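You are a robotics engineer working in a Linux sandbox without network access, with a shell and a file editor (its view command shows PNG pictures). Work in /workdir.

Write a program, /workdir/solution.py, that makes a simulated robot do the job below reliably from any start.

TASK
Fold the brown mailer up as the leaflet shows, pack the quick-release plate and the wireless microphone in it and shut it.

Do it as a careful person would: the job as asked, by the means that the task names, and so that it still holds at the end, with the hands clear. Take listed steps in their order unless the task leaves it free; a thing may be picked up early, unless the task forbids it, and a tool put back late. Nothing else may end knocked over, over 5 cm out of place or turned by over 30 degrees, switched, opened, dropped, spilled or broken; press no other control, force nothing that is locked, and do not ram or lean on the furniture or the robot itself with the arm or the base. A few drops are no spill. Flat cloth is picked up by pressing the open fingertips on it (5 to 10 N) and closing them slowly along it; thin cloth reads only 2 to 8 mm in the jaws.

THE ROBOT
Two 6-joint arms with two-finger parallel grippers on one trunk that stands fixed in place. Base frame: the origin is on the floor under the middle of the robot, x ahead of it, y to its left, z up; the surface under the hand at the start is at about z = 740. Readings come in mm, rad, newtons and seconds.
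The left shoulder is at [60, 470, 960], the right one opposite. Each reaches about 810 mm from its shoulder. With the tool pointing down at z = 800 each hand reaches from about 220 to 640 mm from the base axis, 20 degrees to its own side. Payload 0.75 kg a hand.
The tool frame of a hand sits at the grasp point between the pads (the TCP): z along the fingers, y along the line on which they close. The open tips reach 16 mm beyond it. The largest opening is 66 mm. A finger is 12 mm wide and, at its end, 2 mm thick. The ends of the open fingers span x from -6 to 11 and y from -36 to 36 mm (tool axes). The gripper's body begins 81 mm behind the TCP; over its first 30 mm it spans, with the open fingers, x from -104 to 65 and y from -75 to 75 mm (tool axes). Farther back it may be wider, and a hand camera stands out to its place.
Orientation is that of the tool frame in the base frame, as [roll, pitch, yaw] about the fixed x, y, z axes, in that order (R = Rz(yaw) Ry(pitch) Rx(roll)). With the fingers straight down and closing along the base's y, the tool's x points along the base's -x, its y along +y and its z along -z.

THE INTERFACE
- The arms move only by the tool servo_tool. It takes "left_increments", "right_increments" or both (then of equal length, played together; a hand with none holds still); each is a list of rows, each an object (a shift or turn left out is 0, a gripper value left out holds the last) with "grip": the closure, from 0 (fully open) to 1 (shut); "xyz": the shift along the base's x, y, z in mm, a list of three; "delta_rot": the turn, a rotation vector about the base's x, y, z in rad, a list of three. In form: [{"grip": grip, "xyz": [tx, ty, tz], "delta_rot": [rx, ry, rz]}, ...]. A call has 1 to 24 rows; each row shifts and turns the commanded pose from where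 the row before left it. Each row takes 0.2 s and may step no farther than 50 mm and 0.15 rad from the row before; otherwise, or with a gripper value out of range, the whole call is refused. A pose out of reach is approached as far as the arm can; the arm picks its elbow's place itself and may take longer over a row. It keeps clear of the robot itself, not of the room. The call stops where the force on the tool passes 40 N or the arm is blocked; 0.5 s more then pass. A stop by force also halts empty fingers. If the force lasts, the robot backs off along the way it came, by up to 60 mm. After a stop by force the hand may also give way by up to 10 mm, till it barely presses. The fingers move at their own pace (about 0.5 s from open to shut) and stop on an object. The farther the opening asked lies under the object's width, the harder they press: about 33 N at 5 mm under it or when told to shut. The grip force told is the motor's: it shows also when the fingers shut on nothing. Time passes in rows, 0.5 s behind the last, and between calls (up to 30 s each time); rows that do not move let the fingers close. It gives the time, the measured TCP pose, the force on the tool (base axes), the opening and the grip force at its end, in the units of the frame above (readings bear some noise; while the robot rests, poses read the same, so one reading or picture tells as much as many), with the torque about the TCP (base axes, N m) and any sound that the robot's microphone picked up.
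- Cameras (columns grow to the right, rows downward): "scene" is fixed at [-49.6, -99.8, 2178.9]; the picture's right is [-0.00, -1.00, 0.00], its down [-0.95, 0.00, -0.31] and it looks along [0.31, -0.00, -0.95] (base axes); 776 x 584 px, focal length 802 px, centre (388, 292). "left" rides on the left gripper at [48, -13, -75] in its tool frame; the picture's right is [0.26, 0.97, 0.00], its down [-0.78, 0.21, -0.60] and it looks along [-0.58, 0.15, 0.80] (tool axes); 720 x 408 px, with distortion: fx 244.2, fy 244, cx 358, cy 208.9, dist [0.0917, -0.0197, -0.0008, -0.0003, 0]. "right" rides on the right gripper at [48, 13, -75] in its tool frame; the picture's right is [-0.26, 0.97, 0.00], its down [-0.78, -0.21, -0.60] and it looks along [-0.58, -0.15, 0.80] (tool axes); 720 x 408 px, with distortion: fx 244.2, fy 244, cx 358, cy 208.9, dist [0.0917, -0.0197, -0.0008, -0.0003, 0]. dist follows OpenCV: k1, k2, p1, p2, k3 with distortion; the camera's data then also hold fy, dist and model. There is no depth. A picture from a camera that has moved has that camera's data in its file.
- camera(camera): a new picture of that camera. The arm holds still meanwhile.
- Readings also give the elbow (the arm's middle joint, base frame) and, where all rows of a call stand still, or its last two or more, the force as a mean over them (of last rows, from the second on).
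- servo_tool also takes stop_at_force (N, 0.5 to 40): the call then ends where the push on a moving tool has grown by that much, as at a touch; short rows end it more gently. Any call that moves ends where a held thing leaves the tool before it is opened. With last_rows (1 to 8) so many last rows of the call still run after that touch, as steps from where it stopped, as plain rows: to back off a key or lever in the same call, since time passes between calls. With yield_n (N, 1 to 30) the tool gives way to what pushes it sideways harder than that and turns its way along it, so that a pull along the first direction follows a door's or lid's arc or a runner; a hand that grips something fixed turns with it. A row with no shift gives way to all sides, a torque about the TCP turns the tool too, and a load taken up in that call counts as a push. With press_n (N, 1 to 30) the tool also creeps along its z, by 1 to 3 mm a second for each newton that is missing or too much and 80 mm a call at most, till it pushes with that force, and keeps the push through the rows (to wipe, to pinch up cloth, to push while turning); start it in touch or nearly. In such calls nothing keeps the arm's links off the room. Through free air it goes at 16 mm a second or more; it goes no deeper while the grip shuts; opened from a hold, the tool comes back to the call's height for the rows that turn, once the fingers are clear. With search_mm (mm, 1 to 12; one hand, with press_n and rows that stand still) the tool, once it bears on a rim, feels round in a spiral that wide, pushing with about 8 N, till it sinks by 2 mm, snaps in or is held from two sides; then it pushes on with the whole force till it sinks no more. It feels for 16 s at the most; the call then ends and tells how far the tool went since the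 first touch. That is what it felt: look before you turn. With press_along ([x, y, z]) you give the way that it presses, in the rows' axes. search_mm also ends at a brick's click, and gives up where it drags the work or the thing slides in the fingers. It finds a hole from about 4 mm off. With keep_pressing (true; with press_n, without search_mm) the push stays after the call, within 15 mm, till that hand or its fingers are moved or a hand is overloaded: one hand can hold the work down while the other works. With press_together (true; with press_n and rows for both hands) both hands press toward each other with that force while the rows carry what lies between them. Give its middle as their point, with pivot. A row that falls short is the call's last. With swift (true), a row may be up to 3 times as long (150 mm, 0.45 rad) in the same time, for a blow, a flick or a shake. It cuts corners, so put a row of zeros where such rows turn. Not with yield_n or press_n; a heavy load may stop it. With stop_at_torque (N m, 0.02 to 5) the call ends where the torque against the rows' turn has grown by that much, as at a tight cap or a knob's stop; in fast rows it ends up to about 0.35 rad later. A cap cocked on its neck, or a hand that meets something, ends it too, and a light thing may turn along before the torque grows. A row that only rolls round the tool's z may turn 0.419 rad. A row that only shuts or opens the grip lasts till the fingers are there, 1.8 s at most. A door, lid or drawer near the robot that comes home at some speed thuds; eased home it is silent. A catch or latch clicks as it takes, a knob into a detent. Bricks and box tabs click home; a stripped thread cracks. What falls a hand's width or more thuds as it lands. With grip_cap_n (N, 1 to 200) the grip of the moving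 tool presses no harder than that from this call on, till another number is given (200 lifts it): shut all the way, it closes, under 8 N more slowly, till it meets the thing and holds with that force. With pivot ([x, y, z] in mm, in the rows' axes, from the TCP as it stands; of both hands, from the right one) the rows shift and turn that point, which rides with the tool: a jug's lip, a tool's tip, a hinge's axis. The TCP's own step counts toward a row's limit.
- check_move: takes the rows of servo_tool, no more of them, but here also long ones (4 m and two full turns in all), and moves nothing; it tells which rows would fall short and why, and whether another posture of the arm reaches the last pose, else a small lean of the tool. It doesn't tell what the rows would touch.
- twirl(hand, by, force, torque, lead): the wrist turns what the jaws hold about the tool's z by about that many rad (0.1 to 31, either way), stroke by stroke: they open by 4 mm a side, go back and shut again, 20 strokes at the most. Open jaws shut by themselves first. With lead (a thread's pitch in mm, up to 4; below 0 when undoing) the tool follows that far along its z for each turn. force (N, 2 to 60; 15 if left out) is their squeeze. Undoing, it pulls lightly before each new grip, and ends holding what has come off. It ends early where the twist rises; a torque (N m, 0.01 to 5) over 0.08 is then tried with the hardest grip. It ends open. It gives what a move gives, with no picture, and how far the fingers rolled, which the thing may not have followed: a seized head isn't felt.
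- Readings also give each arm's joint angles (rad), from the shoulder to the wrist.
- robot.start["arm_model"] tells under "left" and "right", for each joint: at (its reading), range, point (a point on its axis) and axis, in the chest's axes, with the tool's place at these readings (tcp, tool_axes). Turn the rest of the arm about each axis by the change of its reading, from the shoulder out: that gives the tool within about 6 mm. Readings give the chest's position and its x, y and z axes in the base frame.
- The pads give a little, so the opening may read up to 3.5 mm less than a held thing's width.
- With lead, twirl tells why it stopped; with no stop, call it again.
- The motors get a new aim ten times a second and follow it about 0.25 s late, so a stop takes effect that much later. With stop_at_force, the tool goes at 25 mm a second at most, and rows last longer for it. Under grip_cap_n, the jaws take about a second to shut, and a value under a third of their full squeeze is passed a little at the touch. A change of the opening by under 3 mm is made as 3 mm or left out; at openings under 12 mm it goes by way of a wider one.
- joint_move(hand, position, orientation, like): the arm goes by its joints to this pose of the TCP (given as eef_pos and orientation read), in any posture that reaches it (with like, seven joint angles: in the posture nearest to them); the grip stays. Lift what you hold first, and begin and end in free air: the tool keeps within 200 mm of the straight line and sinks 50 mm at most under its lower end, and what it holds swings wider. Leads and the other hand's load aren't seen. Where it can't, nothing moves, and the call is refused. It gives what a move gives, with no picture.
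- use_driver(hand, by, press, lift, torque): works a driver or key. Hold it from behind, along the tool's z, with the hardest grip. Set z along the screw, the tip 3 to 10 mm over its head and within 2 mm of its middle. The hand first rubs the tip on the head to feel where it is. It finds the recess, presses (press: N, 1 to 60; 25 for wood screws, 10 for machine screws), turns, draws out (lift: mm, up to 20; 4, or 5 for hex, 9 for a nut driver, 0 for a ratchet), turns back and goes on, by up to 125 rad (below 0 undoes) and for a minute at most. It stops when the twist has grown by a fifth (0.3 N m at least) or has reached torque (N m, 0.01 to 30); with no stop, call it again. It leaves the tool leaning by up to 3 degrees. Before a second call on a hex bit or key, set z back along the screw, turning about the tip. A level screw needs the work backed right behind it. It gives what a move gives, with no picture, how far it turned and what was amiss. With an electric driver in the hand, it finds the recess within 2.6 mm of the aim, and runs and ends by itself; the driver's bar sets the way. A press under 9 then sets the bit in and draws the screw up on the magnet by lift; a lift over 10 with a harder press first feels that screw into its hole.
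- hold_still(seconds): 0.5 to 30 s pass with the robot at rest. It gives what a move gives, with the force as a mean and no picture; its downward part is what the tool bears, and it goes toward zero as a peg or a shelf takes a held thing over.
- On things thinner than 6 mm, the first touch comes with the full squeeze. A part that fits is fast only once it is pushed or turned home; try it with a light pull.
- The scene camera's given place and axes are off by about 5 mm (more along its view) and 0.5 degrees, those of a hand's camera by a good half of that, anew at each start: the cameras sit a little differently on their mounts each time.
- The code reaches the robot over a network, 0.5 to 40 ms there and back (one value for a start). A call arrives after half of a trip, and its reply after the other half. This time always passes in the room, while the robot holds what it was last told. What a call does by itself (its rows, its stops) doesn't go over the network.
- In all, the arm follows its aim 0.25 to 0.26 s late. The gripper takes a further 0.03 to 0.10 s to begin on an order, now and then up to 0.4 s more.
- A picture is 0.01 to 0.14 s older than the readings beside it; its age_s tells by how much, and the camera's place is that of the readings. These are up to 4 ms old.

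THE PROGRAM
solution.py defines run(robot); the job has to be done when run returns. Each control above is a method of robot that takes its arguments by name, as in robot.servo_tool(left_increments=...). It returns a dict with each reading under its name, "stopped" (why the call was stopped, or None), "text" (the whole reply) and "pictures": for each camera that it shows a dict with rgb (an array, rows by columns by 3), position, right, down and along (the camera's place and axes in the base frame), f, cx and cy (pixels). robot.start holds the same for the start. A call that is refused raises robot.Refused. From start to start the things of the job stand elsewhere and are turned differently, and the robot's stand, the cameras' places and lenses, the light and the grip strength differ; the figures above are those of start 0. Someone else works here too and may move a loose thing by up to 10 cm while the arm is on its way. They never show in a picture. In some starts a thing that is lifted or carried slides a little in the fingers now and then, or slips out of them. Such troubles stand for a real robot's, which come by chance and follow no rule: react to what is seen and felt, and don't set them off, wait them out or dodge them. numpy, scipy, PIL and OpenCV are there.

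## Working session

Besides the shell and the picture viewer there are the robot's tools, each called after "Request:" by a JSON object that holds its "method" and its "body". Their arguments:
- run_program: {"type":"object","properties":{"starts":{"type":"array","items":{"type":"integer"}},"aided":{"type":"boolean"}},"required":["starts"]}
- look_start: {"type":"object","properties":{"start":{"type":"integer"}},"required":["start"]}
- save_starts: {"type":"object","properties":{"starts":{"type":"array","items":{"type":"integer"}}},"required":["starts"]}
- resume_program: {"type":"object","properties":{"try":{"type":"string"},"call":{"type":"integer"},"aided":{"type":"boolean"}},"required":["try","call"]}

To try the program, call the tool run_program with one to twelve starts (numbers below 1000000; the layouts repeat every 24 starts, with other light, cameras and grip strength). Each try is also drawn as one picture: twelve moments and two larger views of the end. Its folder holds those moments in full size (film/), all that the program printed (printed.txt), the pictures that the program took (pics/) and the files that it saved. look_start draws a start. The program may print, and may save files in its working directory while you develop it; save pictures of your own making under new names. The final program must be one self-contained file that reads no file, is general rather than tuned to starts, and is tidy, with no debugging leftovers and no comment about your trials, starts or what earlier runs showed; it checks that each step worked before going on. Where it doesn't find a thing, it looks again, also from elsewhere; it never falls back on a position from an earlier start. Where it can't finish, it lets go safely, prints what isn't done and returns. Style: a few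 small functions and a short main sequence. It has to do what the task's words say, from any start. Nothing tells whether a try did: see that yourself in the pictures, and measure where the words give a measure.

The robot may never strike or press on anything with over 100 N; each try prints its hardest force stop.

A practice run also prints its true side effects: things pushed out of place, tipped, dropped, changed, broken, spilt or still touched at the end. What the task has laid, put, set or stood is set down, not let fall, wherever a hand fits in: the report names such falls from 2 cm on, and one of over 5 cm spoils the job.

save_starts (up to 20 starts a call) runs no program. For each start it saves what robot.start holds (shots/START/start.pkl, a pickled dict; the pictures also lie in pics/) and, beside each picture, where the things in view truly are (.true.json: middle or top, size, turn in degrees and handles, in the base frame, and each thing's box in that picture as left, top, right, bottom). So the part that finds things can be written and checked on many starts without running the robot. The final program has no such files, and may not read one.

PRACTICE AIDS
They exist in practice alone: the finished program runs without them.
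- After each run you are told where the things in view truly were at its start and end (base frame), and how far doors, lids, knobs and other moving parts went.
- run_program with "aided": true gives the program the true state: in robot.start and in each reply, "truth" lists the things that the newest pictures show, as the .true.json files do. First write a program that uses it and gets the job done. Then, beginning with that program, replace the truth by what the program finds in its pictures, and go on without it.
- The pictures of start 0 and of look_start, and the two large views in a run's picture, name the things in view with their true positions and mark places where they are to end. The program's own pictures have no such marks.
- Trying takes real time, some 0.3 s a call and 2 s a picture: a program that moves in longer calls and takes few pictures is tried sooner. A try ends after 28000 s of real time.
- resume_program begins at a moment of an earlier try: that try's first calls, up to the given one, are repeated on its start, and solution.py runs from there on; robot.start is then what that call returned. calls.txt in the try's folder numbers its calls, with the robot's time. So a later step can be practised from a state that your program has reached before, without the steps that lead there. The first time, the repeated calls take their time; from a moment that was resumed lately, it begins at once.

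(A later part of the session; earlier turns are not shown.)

View /workdir/runs/072_start68/film.png

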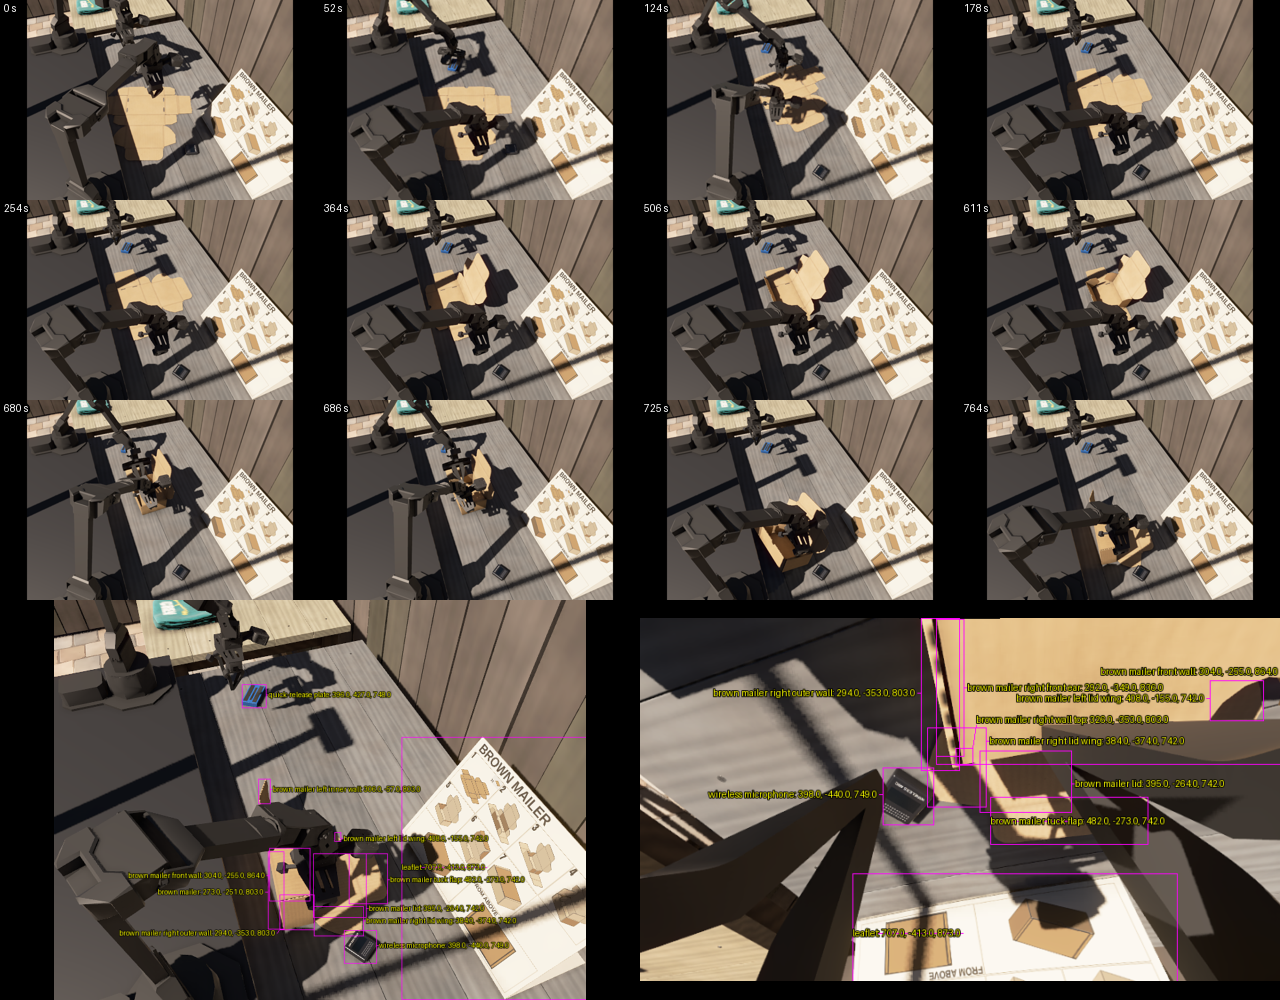

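```bash
cd /workdir && ls && wc -l src/*.py dev/*.py
```

```text
L.pkl
S.pkl
crop.py
design.py
design2.py
design3.py
dev
ed.py
geo.py
log.txt
maps.py
mk.sh
mkpar.py
mock.py
mock2.py
mock3.py
pics
pt.py
runs
shots
smoke.py
solution.py
src
start0
t1.py
t10.py
t11.py
t12.py
t13.py
t14.py
t15.py
t16.py
t17.py
t18.py
t19.py
t2.py
t3.py
t4.py
t5.py
t6.py
t7.py
t8.py
t9.py
tr.py
v
    66 src/a_base.py
   273 src/b_arm.py
   132 src/c_things.py
   287 src/d_see.py
   598 src/e_steps.py
    34 src/f_main.py
    16 src/x_survey.py
    35 dev/base.py
    34 dev/cal.py
    16 dev/cam.py
   103 dev/ctl.py
    73 dev/dbg.py
     5 dev/e.py
    38 dev/e_back.py
    14 dev/e_front.py
    49 dev/fit.py
    23 dev/flat.py
   110 dev/hook.py
    21 dev/kin.py
    42 dev/lib.py
    26 dev/model.py
    51 dev/old_walls.py
     4 dev/par13.py
    20 dev/shape.py
   229 dev/steps.py
   229 dev/steps_v1.py
    21 dev/tru.py
    14 dev/var.py
  2563 total
```

```bash
cd /workdir && cat src/e_steps.py
```

```text
# ---------------------------------------------------------------- looking about

SURVEY = [(1.0, 0.1, 1.7, 0.0, 1.8, -0.4), (0.3, 0.0, 1.6, -0.3, 1.5, -1.6), (0.6, 0.3, 1.6, -0.5, 1.1, -0.8),
          (0.5, -0.3, 1.9, 0.4, 1.6, 0.1), (0.8, 0.0, 1.8, -0.3, 1.7, 0.6), (0.2, 0.5, 1.2, 0.4, 1.2, 1.6)]
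CLOSE_UPS = [(0.9, 0.7, 1.2, -0.1, 1.4, -0.7), (1.2, 0.8, 1.4, -1.6, 1.1, -1.9), (0.8, 0.3, 2.0, 0.7, 0.3, 0.3),
             (0.4, -0.5, 2.4, 1.3, 0.4, 0.1), (0.2, 0.4, 2.3, 2.0, 1.6, -0.3), (0.1, 0.2, 2.5, 1.9, 1.3, 0.8),
             (1.1, 0.8, 1.0, 0.1, 1.1, 2.4), (0.6, 1.0, 0.8, 0.9, 1.3, 1.9)]
LOOKS = [(0.4, 0.0, 2.1, 1.0, 1.0, -0.6), (0.6, 0.5, 1.1, 0.3, 1.7, -1.3)]
STANDBY = (0.4, 0.0, 2.2, 0.0, 1.0, 0.4)


def tour(rig, postures):
    """Pictures from each hand in each of the postures, and one from the fixed camera."""
    views = []
    for hand in HANDS:
        for q in postures:
            rig.swing(hand, np.array(q))
            views.append(View(rig, hand))
        rig.swing(hand, np.array(STANDBY))
    return views + [View(rig, "scene")]


def survey(rig, box, items):
    """Finds the blank, calibrates the robot on it and finds the items."""
    rig.rest()
    views = []
    for postures in (SURVEY, LOOKS):
        views += tour(rig, postures)
        box.pose[:], = places(views, box, 12, 1)
        if len(calibrate(rig, views, box)) >= 6:
            locate(views, items["left"], [])
            locate(views, items["right"], [items["left"].pose])
            return
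    raise Snag("the flat mailer is not to be seen")


def look(rig, box, angles):
    """Brings the model of the mailer up to date. Returns by how much the folds fall short of the angles expected."""
    views = []
    for postures in (LOOKS, SURVEY):
        views += tour(rig, postures)
        box.folds.update(angles)
        if track(views, box, angles) > 0.25:
            return max((angle - box.folds[name] for name, angle in angles.items()), default=0)
    raise Snag("the mailer is not to be seen")


def attempt(rig, action, *arguments):
    """Runs an action and backs off if it snags. Tells whether it ran to its end."""
    try:
        action(rig, *arguments)
    except Snag as snag:
        print("Backing off:", snag)
        rig.withdraw()
        return False
    return True


def fold(rig, box, action, angles):
    """Repeats an action until a look shows the folds at their angles."""
    for _ in range(3):
        attempt(rig, action, box)
        if look(rig, box, angles) < 10:
            return
    raise Snag("the card does not stay folded")


# ---------------------------------------------------------------- sliding the blank

UPRIGHT = tool_axes(-Z, -X)
SPOTS = {"back": np.array([320, 0, -np.pi / 2]), "front": np.array([432, 0, -np.pi / 2])}
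TURNING_SPOT = np.array([390, 30])
FOLDING_X, SHUTTING_X = 395, 378


def other(hand):
    return HANDS[hand == "left"]


def leaning(inward, nod=0):
    return turn(Y, inward) @ turn(X, nod) @ UPRIGHT


def backed(aim, distance):
    return aim._replace(tip=aim.tip - distance * aim.axes[:, 2])


def placed(pose, point):
    return pose[:2] + rotation(pose[2] * Z)[:2, :2] @ point


def drag(rig, box, goal):
    """Presses a fingertip of each hand on the flat card, and slides and turns the mailer in one stroke."""
    spin = wrap(goal[2] - box.pose[2])

    def fingers(z, shifted, turned):
        middle = blend(placed(box.pose, spot), placed(goal, spot), shifted)
        return box.paths(HANDS, Aim((130, 0, z), leaning(6)), pose=(*middle, spin * (turned - 0.5) - np.pi / 2))

    def awkwardness(spot):
        stance = np.array([*placed(box.pose, spot), -spin / 2 - np.pi / 2])
        tips = np.array([(*placed(stance, point), TABLE) for point in product((-142, -118, 118, 142), (-12, 12))])
        return np.linalg.norm(stance[:2] - (350, 0)) + 500 * np.any(np.abs(box.first_hits(1e4 * Z, tips)[1]) > 8)
    spot = min(product(range(-80, 81, 10), range(-30, -20 if box.folds["back"] > 20 else 90, 10)), key=awkwardness)
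    way = [fingers(3, *progress) for progress in [(0, 0)] + [(1.08, t) for t in np.linspace(0, 1.1, 5)]]
    rig.enter({hand: fingers(70, 0, 0)[hand] + way[-1][hand] for hand in HANDS})
    rig.touch({hand: fingers(25, 0, 0)[hand] + way[0][hand] for hand in HANDS})
    paths = {hand: [way[0][hand][0]._replace(push=-10 * Z)] for hand in HANDS}
    for hand, (a, b) in product(HANDS, zip(way, way[1:])):
        shift = b[hand][0].place - a[hand][0].place
        push = 5.5 * shift / max(10, np.linalg.norm(shift)) - 10 * Z
        paths[hand] += [a[hand][0]._replace(push=push), b[hand][0]._replace(push=push)]
    rig.move({hand: paths[hand] + way[-1][hand] + fingers(70, 1.08, 1.1)[hand] for hand in HANDS}, step=9)
    rig.rest()
    box.pose[:] = goal


def square(rig, box, goal, slack=1):
    """Drags the mailer into place. A large turn is made in parts, on a spot with room for it."""
    for _ in range(12):
        spin = wrap(goal[2] - box.pose[2])
        if np.all(np.abs([*(box.pose - goal)[:2], spin]) < slack * np.array([7, 6, 0.035])):
            return
        yaw = box.pose[2] + spin / (1 + abs(spin) // 0.87)
        attempt(rig, drag, box, goal if abs(spin) < 0.87 else np.r_[placed(np.r_[TURNING_SPOT, yaw], (0, -55)), yaw])
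        look(rig, box, {})
    raise Snag("the mailer does not slide into place")


def line_up(rig, box):
    """Lays the blank straight before the robot and calibrates the arms on it in their working postures."""
    square(rig, box, SPOTS["back"])
    calibrate(rig, tour(rig, LOOKS + CLOSE_UPS), box)


# ---------------------------------------------------------------- walls and ears

WALLS = {"front": -1, "back": 1}


def both_sides(name, angle):
    return {f"{hand} {name}": angle for hand in HANDS}


def pry(rig, box, hinge, edge, v, angle):
    """Squeezes two opposite flat flaps by their edges, lifts them and bends them up."""
    def at(u, z, lean=2):
        return Aim((u, v, z), leaning(lean))

    def arc(angle, wider=0):
        radius = edge - hinge - np.interp(angle, (10, 40), (8, 10)) + wider
        return at(hinge + radius * cos(angle), 1.5 + radius * sin(angle), 2 + 0.4 * angle)
    rig.enter(box.paths(HANDS, at(edge + 25, 90), arc(angle)))
    rig.touch(box.paths(HANDS, at(edge + 12, 25), at(edge + 10, 0)))
    rig.move(box.paths(HANDS, at(edge + 10, -1), at(edge - 4, -0.5)), step=4)
    rig.move(box.paths(HANDS, *map(arc, np.linspace(6, angle, 8))), step=8)
    rig.move(box.paths(HANDS, arc(0.6 * angle, 14), arc(0.3 * angle, 32), at(edge + 35, 40), at(edge + 35, 100)))
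    rig.rest()


def pry_ears(rig, box, wall):
    pry(rig, box, 95, 151.5, 88 * WALLS[wall], 50)


def pry_inner_walls(rig, box):
    pry(rig, box, 168, 228, 0, 60)


def on_ear(wall, wall_angle, ear_angle, up, along):
    """A point on the right ear of a wall, and the directions up the wall, along the ear and out of its face."""
    side = WALLS[wall]
    upward, inward = cos(wall_angle) * side * Y + sin(wall_angle) * Z, cos(wall_angle) * Z - sin(wall_angle) * side * Y
    lengthwise, face = cos(ear_angle) * X + sin(ear_angle) * inward, sin(ear_angle) * X - cos(ear_angle) * inward
    return np.array([95, 61.5 * side, 1.5]) + up * upward + along * lengthwise, upward, lengthwise, face


def bend_ears(rig, box, wall):
    """Slips a finger under each lifted ear of a wall, pinches the ears and bends them up."""
    def pinch(angle, gap=0):
        tip, _, lengthwise, face = on_ear(wall, 0, angle, 24, 34)
        return Aim(tip, tool_axes(-lengthwise, -face), gap)
    around = pinch(43, 50)
    before = around._replace(tip=around.tip + (25, 0, 3))
    rig.enter(box.paths(HANDS, backed(before, 60), around, pinch(90)))
    rig.move(box.paths(HANDS, before, around), step=8)
    rig.pinch(box.paths(HANDS, pinch(43)))
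    rig.move(box.paths(HANDS, *map(pinch, (56, 72, 90, 90, 70, 52)), pinch(46, 30), backed(pinch(46, 30), 70)))
    rig.rest()


def roll_wall(rig, box, wall):
    """Pinches both raised ears, rolls their wall far enough over for it to stay up and draws the mailer home by them."""
    def pinch(angle, ear, press=0, gap=0):
        tip, upward, lengthwise, face = on_ear(wall, angle, ear, 26, 20)
        slant = np.interp(angle, (22, 60), (22, 30))
        return Aim(tip, tool_axes(-cos(slant) * lengthwise - sin(slant) * upward, -WALLS[wall] * face), gap, 0, -press * Z)
    first = pinch(22, 42)
    near, around = (first._replace(tip=on_ear(wall, 0, ear, 26, 20)[0], gap=34) for ear in (48, 52))
    bend = [pinch(angle, ear, 3) for angle, ear in ((35, 34), (48, 24), (60, 15), (75, 7.5), (90, 0), (105, -5), (120, -10), (130, -14), (140, -17))]
    back = [pinch(angle, ear, 2) for angle, ear in ((125, -12), (110, -6), (95, 0), (80, 0), (68, 0))]
    rig.enter(box.paths(HANDS, backed(near, 90), first, *bend))
    rig.move(box.paths(HANDS, backed(near, 45), around))
    rig.pinch(box.paths(HANDS, first))
    rig.move(box.paths(HANDS, *bend))
    rig.move(box.paths(HANDS, *back))
    box.pose[0] = min(box.pose[0], FOLDING_X)
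    rig.move(box.paths(HANDS, pinch(68, 0, 1), pinch(68, 0, gap=30), backed(pinch(68, 0, gap=30), 70)))
    rig.rest()


def raise_wall(rig, box, wall):
    """Bends up the ears of a wall to serve as handles, and raises the wall by them."""
    ears = partial(both_sides, wall + " ear")
    stages = ((33, roll_wall, {wall: 65, **ears(0)}), (11, bend_ears, ears(43)), (-90, pry_ears, ears(22)))
    for slack in (1, 2, 2, 2) * 2:
        square(rig, box, SPOTS[wall], slack)
        action, angles = next(stage for least, *stage in stages if min(box.folds[ear] for ear in ears(0)) > least)
        attempt(rig, action, box, wall)
        look(rig, box, angles)
        if box.folds[wall] > 45:
            return
    raise Snag("the wall does not stay up")


def on_floor(u, z, press=0):
    return Aim((u, 0, z), turn(Y, 18) @ tool_axes(-Z, Y), JAWS, 0, -press * Z)


def hold_floor(rig, box, hand, u):
    rig.enter(box.paths(hand, on_floor(u, 110), on_floor(u, 3)))
    rig.move(box.paths(hand, on_floor(u, 20), on_floor(u, 3), on_floor(u, 3, 18)), step=16)


def free_floor(rig, box, hand, u):
    rig.move(box.paths(hand, on_floor(u, 3), on_floor(u, 130)), step=25)
    rig.rest(hand)


def fold_ears(rig, box, hand):
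    """Pushes the two ears of one side in, well past square, while the other hand holds the floor down."""
    def at(wall, angle, push=0, along=44, up=28, off=8):
        tip, _, _, face = on_ear(wall, box.folds[wall], angle, up, along)
        heading = -20 if wall == "back" else np.interp(angle, (20, 110, 150), (-6, 0, 12))
        behind = cos(heading) * X + sin(heading) * Y + 1.1 * Z
        return Aim(tip + off * face, tool_axes(-behind, np.cross(Z, behind)), 0, 0, -push * face)
    hold_floor(rig, box, other(hand), -8)
    rig.enter(box.paths(hand, at("front", 0, along=90, up=70, off=20), *(at(wall, angle) for wall in WALLS for angle in (0, 170))))
    approaches = {"front": [at("front", 0, along=70, up=40, off=27)],
                  "back": [at("back", 0, along=100, up=50, off=-40), at("back", 0, along=82, up=35, off=27)]}
    for wall, approach in approaches.items():
        rig.move(box.paths(hand, *approach, at(wall, 0, off=27)), step=25)
        rig.move(box.paths(hand, *(at(wall, angle, 2.5, up=np.interp(angle, (90, 150), (28, 10))) for angle in range(10, 171, 20))))
        rig.move(box.paths(hand, *(at(wall, angle, up=10) for angle in (145, 120, 100, 80)),
                           at(wall, 76, up=14, off=20), at(wall, 72, off=45)), step=16)
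    rig.move(box.paths(hand, at("back", 70, off=60), at("back", 70, up=90, off=120)), step=25)
    rig.rest(hand)
    free_floor(rig, box, other(hand), -8)


# ---------------------------------------------------------------- side walls

def on_side(u, z, lean, gap=0, push=0, way=270, v=-3):
    """The inner fingertip at the right side wall, pushing along a direction in the plane of u and z."""
    axes = leaning(lean, np.interp(lean, (0, 12, 25, 45), (26, 23, 8, 0)))
    return Aim((u, v, z), axes, gap, 1, push * (cos(way) * X + sin(way) * Z))


def on_rim(z, gap=0, press=0, lean=-3, u=95):
    return Aim((u, -6, z), leaning(lean, 26), gap, 0, -press * Z)


def raise_side(rig, box, hand):
    """Gets a fingertip under the lifted inner wall and pushes the whole side upright."""
    def under(outer, inner, along, push=0, off=3):
        slope = outer + inner
        u = 98.2 + 69.8 * cos(outer) + along * cos(slope) + off * sin(slope)
        z = 1.5 + 69.8 * sin(outer) + along * sin(slope) - off * cos(slope)
        return on_side(u, z, 45, 0, push, slope + 90, -6)
    up = [under(*stage) for stage in ((0, 35, 42, 1), (10, 48, 40, 3), (25, 50, 38, 3), (45, 50, 36, 3), (65, 52, 34, 3), (80, 54, 33, 4), (90, 55, 32, 6))]
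    rig.enter(box.paths(hand, under(0, 40, 110, off=30), under(0, 27, 60, off=20), *up, on_side(67, 45, 0), on_rim(15)))
    rig.move(box.paths(hand, under(0, 27, 80, off=22), under(0, 27, 55, off=14), under(0, 27, 48, off=10)), step=16)
    rig.move(box.paths(hand, *up), step=8)


def on_ears(u, z, gap, press=0):
    axes = tool_axes(-cos(24) * X - sin(24) * Z, -Y)
    return Aim(np.array([u, 2, z]) - axes @ [10, 0, -21], axes, gap, 0, -press * Z)


def clamp_ears(rig, box, hand):
    """Presses the ears of one side down with the open jaws, which stands the front and back walls up."""
    rig.enter(box.paths(hand, on_ears(130, 120, JAWS), on_ears(100, 66, JAWS), on_ears(96, 52, 0)))
    rig.move(box.paths(hand, on_ears(100, 80, JAWS), on_ears(100, 66, JAWS), on_ears(100, 65, JAWS, 8)))
    rig.move(box.paths(hand, on_ears(98, 61, 40, 10), on_ears(96, 55, 14, 12), on_ears(96, 54, 8, 12)), squeeze=5.3)


def free_ears(rig, box, hand):
    rig.move(box.paths(hand, on_ears(96, 56, 8), on_ears(100, 85, 8), on_ears(130, 130, 8)), step=16)
    rig.rest(hand)


def roll_over(rig, box, hand):
    """Straddles the raised side and rolls its inner wall over and down."""
    def go(*stages, **pace):
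        rig.move(box.paths(hand, *(on_side(*stage) for stage in stages)), **pace)
    go((84, 88, 30, 0, 3, 205), (91, 79, 15, 0, 4, 205), (91, 79, 15, 44, 4, 205), step=6, squeeze=4)
    go((88, 77, 15, 44, 14, 220), (84, 73, 12, 44, 22, 228), step=2.5)
    go((80, 68, 8, 44, 18, 232), (72, 58, 4, 40, 11, 245), (67, 45, 0, 36, 7, 260), (68, 32, 0, 34, 4), (69, 21, 0, 33, 2), step=5)


def seat_tabs(rig, box, hand):
    """Pinches the rolled wall and draws its tabs into their slots, then presses on its top until both have clicked."""
    def go(*aims, **pace):
        rig.move(box.paths(hand, *aims), **pace)
    rig.heard = ""
    for _ in range(3):
        go(on_side(80, 20, 0, 21), on_rim(20, 10), *[on_rim(20)] * 3, step=5, squeeze=4)
        if not 6 < rig.width(hand) < 14:
            raise Snag("the side has not rolled over")
        go(on_rim(19, 0, 8), *(on_rim(z, 0, 12) for z in (18, 17, 14, 11)), cap=8)
        go(*[on_rim(14, 0, 10, 0)] * 3, cap=200)
        u = 92 + SIDE[hand] * rig.offset(hand)[1]
        go(on_rim(14, lean=0), on_rim(14, 33, lean=0), on_rim(82, 33, lean=0), step=20, squeeze=8)
        if rig.heard.count("click") < 2:
            go(*(on_rim(z, 0, press, 0, u) for z, press in ((82, 0), (82, 0), (69, 0), (68, 24), (68, 24), (69, 0), (82, 0))), step=5)
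        if rig.heard.count("click") >= 2:
            return
        go(on_side(66, 82, 0, 44), on_side(67, 45, 0, 40, 5), on_side(69, 21, 0, 33, 2))
    raise Snag("the tabs do not click home")


def roll_first_side(rig, box, hand):
    helper = other(hand)
    hold_floor(rig, box, helper, 15)
    raise_side(rig, box, hand)
    free_floor(rig, box, helper, 15)
    clamp_ears(rig, box, helper)
    roll_over(rig, box, hand)
    seat_tabs(rig, box, hand)
    free_ears(rig, box, helper)
    rig.rest(hand)


def roll_second_side(rig, box, hand):
    helper = other(hand)
    rig.enter(box.paths(helper, on_rim(110, 33, lean=0), on_rim(14, lean=0)))
    rig.move(box.paths(helper, on_rim(16, 33, lean=0)), step=16)
    rig.pinch(box.paths(helper, on_rim(16, lean=0)))
    rig.move(box.paths(helper, on_rim(14, 0, 10, 0)))
    raise_side(rig, box, hand)
    box.pose[1] += rig.offset(helper)[1]
    roll_over(rig, box, hand)
    seat_tabs(rig, box, hand)
    rig.move(box.paths(helper, on_rim(14, lean=0), on_rim(14, 33, lean=0), on_rim(100, 33, lean=0)), step=20, squeeze=8)
    rig.rest()


def lock_side(rig, box, hand):
    """Rolls up one side until its tabs are heard to lock."""
    for _ in range(3):
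        locked = attempt(rig, roll_second_side if box.folds[other(hand) + " top"] else roll_first_side, box, hand)
        if locked:
            box.folds.update({"front": 89, "back": 88, hand + " front ear": 90, hand + " back ear": 90, hand + " top": 80, hand + " inner": 100})
        if look(rig, box, {hand + " outer": 90}) < 15 and locked:
            return
    raise Snag("the side does not lock")


# ---------------------------------------------------------------- the items

def over(z, lean, gap, u=0):
    """A grasp across an item's width, with the hand's camera toward its v."""
    return Aim((u, -4, z), leaning(*lean) @ turn(Z, 180), gap)


def parking_spot(hand):
    return np.array([400, 430 * SIDE[hand], SIDE[hand] - np.pi / 2])


def grasp_lean(rig, hand, item):
    """Turns the item's frame the way that suits the wrist and returns the least lean that brings it within reach."""
    easiest = SIDE[hand] * 1.83 - np.pi / 2
    item.pose[2] = easiest + wrap(item.pose[2] - easiest, np.pi)
    for lean in sorted(product(range(-15, 16, 3), range(-32, 41, 6)), key=lambda lean: 3 * abs(lean[0]) + abs(lean[1] - 4)):
        pose = item.paths(hand, over(5, lean, JAWS))[hand][0]
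        if np.linalg.norm(pose.place - WRIST * pose.axes[:, 2] - rig.arms[hand].points[1]) < 580:
            return lean
    raise Snag(item.name + " is out of reach")


def peer(rig, hand, item, lean):
    """Looks at an item from both sides and from close by, and leaves the open hand over it."""
    above, close, grasp = item.paths(hand, *(over(z, lean, JAWS) for z in (105, 60, 5)))[hand]
    aside = 45 * unit(np.cross(Z, grasp.place - rig.arms[hand].points[1]))
    spots = [above._replace(place=above.place + aside), above._replace(place=above.place - aside), close]
    rig.enter({hand: spots + [grasp]})
    views = []
    for spot in spots:
        rig.move({hand: [spot]}, step=30)
        views.append(View(rig, hand))
    fit(views, item, 8, 0.1)
    if min(agreement(view, item) for view in views) < 0.62:
        item.misses.append(item.pose.copy())
        raise Snag(item.name + " is not where it was")


def holds(rig, hand):
    return rig.reply[hand + "_finger_force"] > 4 and 41 < rig.width(hand) < 54


def carry(rig, hand, paths, step):
    rig.move(paths, step)
    if not holds(rig, hand):
        raise Snag("the item is not in the fingers")


def pick_up(rig, hand, item):
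    """Takes an item and brings it, just off the table, to the parking spot. Returns the lean of the grasp."""
    roll, nod = grasp_lean(rig, hand, item)
    peer(rig, hand, item, (roll, nod))
    rig.move(item.paths(hand, over(45, (roll, nod), JAWS), over(5, (roll, nod), JAWS)), step=16)
    if rig.offset(hand)[2] > 6:
        raise Snag("a finger has landed on " + item.name)
    carry(rig, hand, item.paths(hand, *(over(z, (roll, nod), 33) for z in (5, 5, 5, 19))), 12)
    for k in (0, 2, 1):
        item.pose[k] = parking_spot(hand)[k]
        carry(rig, hand, item.paths(hand, over(19, (0, nod), 33)), 20)
    return 0, nod


def set_down(rig, hand, item, lean):
    carry(rig, hand, item.paths(hand, *[over(5, lean, 33)] * 2, pose=parking_spot(hand)), 12)
    rig.move(item.paths(hand, *(over(z, lean, JAWS) for z in (5, 5, 70)), pose=parking_spot(hand)))
    rig.rest(hand)


def park(rig, box, hand, item):
    set_down(rig, hand, item, pick_up(rig, hand, item))


def pack(rig, box, hand, item):
    """Lays an item on the floor of the box, on the hand's side, and sees that it lies there."""
    def at(*stages, gap=33):
        return box.paths(hand, *(over(z, lean, gap, u) for u, z in stages))
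    if np.linalg.norm((item.pose - parking_spot(hand))[:2]) > 60:
        park(rig, box, hand, item)
    lean = pick_up(rig, hand, item)
    try:
        carry(rig, hand, at((240, 19), (190, 95), (34, 95)), 30)
        carry(rig, hand, at((34, 30), (34, 8), (34, 8)), 12)
        if rig.offset(hand)[2] > 8:
            raise Snag(item.name + " catches on the box")
    except Snag:
        if holds(rig, hand):
            carry(rig, hand, at((abs(rig.arms[hand].goal.place[1] - box.pose[1]), 95), (190, 95), (240, 19)), 30)
            set_down(rig, hand, item, lean)
        raise
    rig.move(at((34, 8), (34, 8), (34, 90), gap=rig.width(hand) + 6), step=20)
    rig.move(at((34, 100), (34, 100), gap=JAWS))
    view = View(rig, hand)
    rig.move(at((200, 130), gap=JAWS), step=25)
    rig.rest(hand)
    item.pose[:] = *placed(box.pose, (-34 * SIDE[hand], 0)), box.pose[2]
    fit([view], item, 5, 0.06)
    if agreement(view, item) < 0.5:
        raise Snag(item.name + " is not to be seen in the box")


def shift_item(rig, box, action, items, hand):
    """Parks or packs the hand's item, and looks for it anew whenever it gets away."""
    item = items[hand]
    for _ in range(5):
        if attempt(rig, action, box, hand, item):
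            return
        locate(tour(rig, SURVEY), item, [items[other(hand)].pose, *item.misses[1:]])
        if action is pack:
            look(rig, box, {})
            if np.all(np.abs((item.pose - box.pose)[:2]) < (45, 75)):
                return
    raise Snag(item.name + " keeps getting away")


# ---------------------------------------------------------------- the lid

def upward(angle):
    """The direction along a lid that leans this far forward from upright."""
    return cos(angle) * Z - sin(angle) * Y


def on_lid(box, u, along, forward=0):
    """A point on the lid, were it tipped forward by so much more, and the lid's lean from upright."""
    back = box.folds["back"]
    lean = back + box.folds["lid"] - 90 + forward
    return np.array([u, 61.5 + 63 * cos(back), 1.5 + 63 * sin(back)]) + along * upward(lean), lean


def bend_flaps(rig, box, hands, pinch, start, angle, rest):
    """Pinches flaps that stand at `start`, bends them to `angle` and lets them go at `rest`."""
    start *= start > 12
    bend = [pinch(a, 0, 4) for a in np.linspace(start, angle, 8)[1:]]
    rig.enter(box.paths(hands, backed(pinch(start, 30), 90), pinch(start), *bend))
    rig.move(box.paths(hands, pinch(start, 30)), step=16)
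    rig.pinch(box.paths(hands, pinch(start)))
    rig.move(box.paths(hands, *bend))
    rig.move(box.paths(hands, *map(pinch, np.linspace(angle, rest + 5, 4)[1:]), pinch(rest, 24), backed(pinch(rest, 24), 70)))
    rig.rest(hands)


def fold_tuck(rig, box):
    """Pinches the tuck flap from the side and bends it forward past square."""
    def pinch(angle, gap=0, press=0):
        hinge, lean = on_lid(box, 35, 119.8, press)
        along = upward(lean + angle)
        return Aim(hinge + 22 * along, tool_axes(-cos(62) * along - sin(62) * X, -upward(lean + angle + 90)), gap, 0, -press * Z)
    bend_flaps(rig, box, "right", pinch, box.folds["tuck"], 112, 54)


def fold_wings(rig, box):
    """Pinches the lid's wings and bends them forward."""
    def pinch(angle, gap=0, _=0):
        hinge, lean = on_lid(box, 87.2, 78)
        along, face = cos(angle) * X + sin(angle) * upward(lean + 90), cos(angle) * upward(lean + 90) - sin(angle) * X
        return Aim(hinge + 14 * along, tool_axes(-along, face), gap)
    hands = [hand for hand in HANDS if box.folds[hand + " wing"] < 33]
    bend_flaps(rig, box, hands, pinch, min(box.folds[hand + " wing"] for hand in HANDS), 88, 45)


def lower_lid(rig, box):
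    """Straddles the lid's edges, pushes the wings in and leads them into the box, drawing the box nearer meanwhile."""
    def astride(lid, u, ahead, gap, slant, down=0, fore=0):
        front = upward(lid + 90)
        tip = np.array([87.2 + u, 62, 64.5]) + 85 * upward(lid) + ahead * front
        return Aim(tip, tool_axes(sin(slant) * front - cos(slant) * X, cos(slant) * front + sin(slant) * X), gap, 1, fore * front - down * upward(lid))

    def go(*stages, **pace):
        rig.move(box.paths(HANDS, *(astride(*stage) for stage in stages)), **pace)
    rig.enter(box.paths(HANDS, astride(0, 110, 50, 38, 0), astride(0, -8, 29, 33, 12), astride(60, -7, 28, 33, 22)))
    go((0, 75, 14, 38, 5), (0, 36, 16, 38, 8), step=20)
    go((0, 24, 22, 38, 8), (0, 12, 28, 36, 10), (0, 0, 30, 35, 10), (0, -8, 29, 33, 12, 3), step=6, squeeze=4)
    go((10, -8, 29, 33, 14, 7, 3), (25, -8, 29, 33, 17, 6, 4), step=6)
    start = box.pose[0]
    for part, stage in ((0.3, (40, -8, 29, 33, 20, 2, 4)), (0.6, (50, -8, 29, 33, 20, 1, 4)), (1, (60, -7, 28, 33, 22, 0, 4))):
        box.pose[0] = blend(start, SHUTTING_X, part)
        go(stage, step=6)
    go((60, 5, 27, 33, 24, 0, 4), step=4)
    go((60, 30, 22, 33, 24), (50, 70, 10, 33, 24))
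    rig.rest()
    box.pose[0] -= 10


def lead_tuck(rig, box):
    """With the left hand behind the box, leads the tuck flap in behind the front wall."""
    def stop(off, u=0, push=0):
        return Aim((u, 69 + off, 38 + u / 2), turn(Y, 52) @ tool_axes(-Z, X) @ turn(Y, -20), 36, 0, -push * Y)

    def on_tuck(lid, tuck, push=0, down=0, off=0, along=36):
        tip = np.array([0, 62, 64.5]) + 119.8 * upward(lid) + along * upward(lid + tuck) + (2 + off) * upward(lid + tuck - 90)
        return Aim(tip, turn(X, 40) @ tool_axes(-Z, Y), 42, -1, push * upward(lid + tuck + 90) + down * upward(lid + tuck))

    def both(left, right):
        return {**box.paths("left", *left), **box.paths("right", *right)}
    lid, tuck = box.folds["lid"], box.folds["tuck"]
    rig.enter(both([stop(25, 130), stop(0)], [on_tuck(lid, tuck, off=50), on_tuck(lid, tuck), on_tuck(60, 112)]))
    rig.move(both([stop(15), stop(0)], [on_tuck(lid, tuck, off=20), on_tuck(lid, tuck, off=8)]), step=16)
    rig.move(both([stop(0, push=push) for push in (0, 0, 1, 2)],
                  [on_tuck(lid, tuck), on_tuck(44, 75, 2), on_tuck(50, 95, 4), on_tuck(56, 112, 5, 1)]), step=5)
    rig.move(both([stop(0, push=2)] * 3, [on_tuck(62, 112, 5, 3), on_tuck(69, 109, 5, 5, along=34), on_tuck(73, 105, 3, 6, along=30)]), step=4)
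    rig.move(both([stop(0), stop(25)], [backed(on_tuck(73, 105, along=30), distance) for distance in (12, 60)]), step=8)
    rig.move(both([stop(25, 130)], [on_top(60, off=30)]), step=20)
    rig.rest("left")


def on_top(lid, press=0, off=0):
    return Aim(np.array([0, 62, 66 + off]) + 98 * upward(lid), turn(X, 30) @ tool_axes(-Z, Y), 0, 0, -press * Z)


def press_lid(rig, box):
    """Leads the tuck flap in, unless it is in already, and presses the lid home."""
    if box.folds["lid"] < 65 or box.folds["tuck"] < 80:
        lead_tuck(rig, box)
    else:
        rig.enter(box.paths("right", on_top(60, off=30), on_top(90)))
    rig.move(box.paths("right", on_top(68), on_top(80, 10), on_top(90, 14), on_top(91, 18)), step=5)
    rig.move(box.paths("right", on_top(90), on_top(90, off=80)), step=10)
    rig.rest("right")


def shut_lid(rig, box):
    """Only the tuck flap inside the box keeps the lid level, so a level lid is a shut one."""
    for _ in range(3):
        attempt(rig, press_lid, box)
        box.folds["tuck"] = 88
        if look(rig, box, {"lid": 91}) < 5:
            return
        look(rig, box, {"tuck": 53, "lid": box.folds["lid"]})
    raise Snag("the lid does not stay shut")
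```

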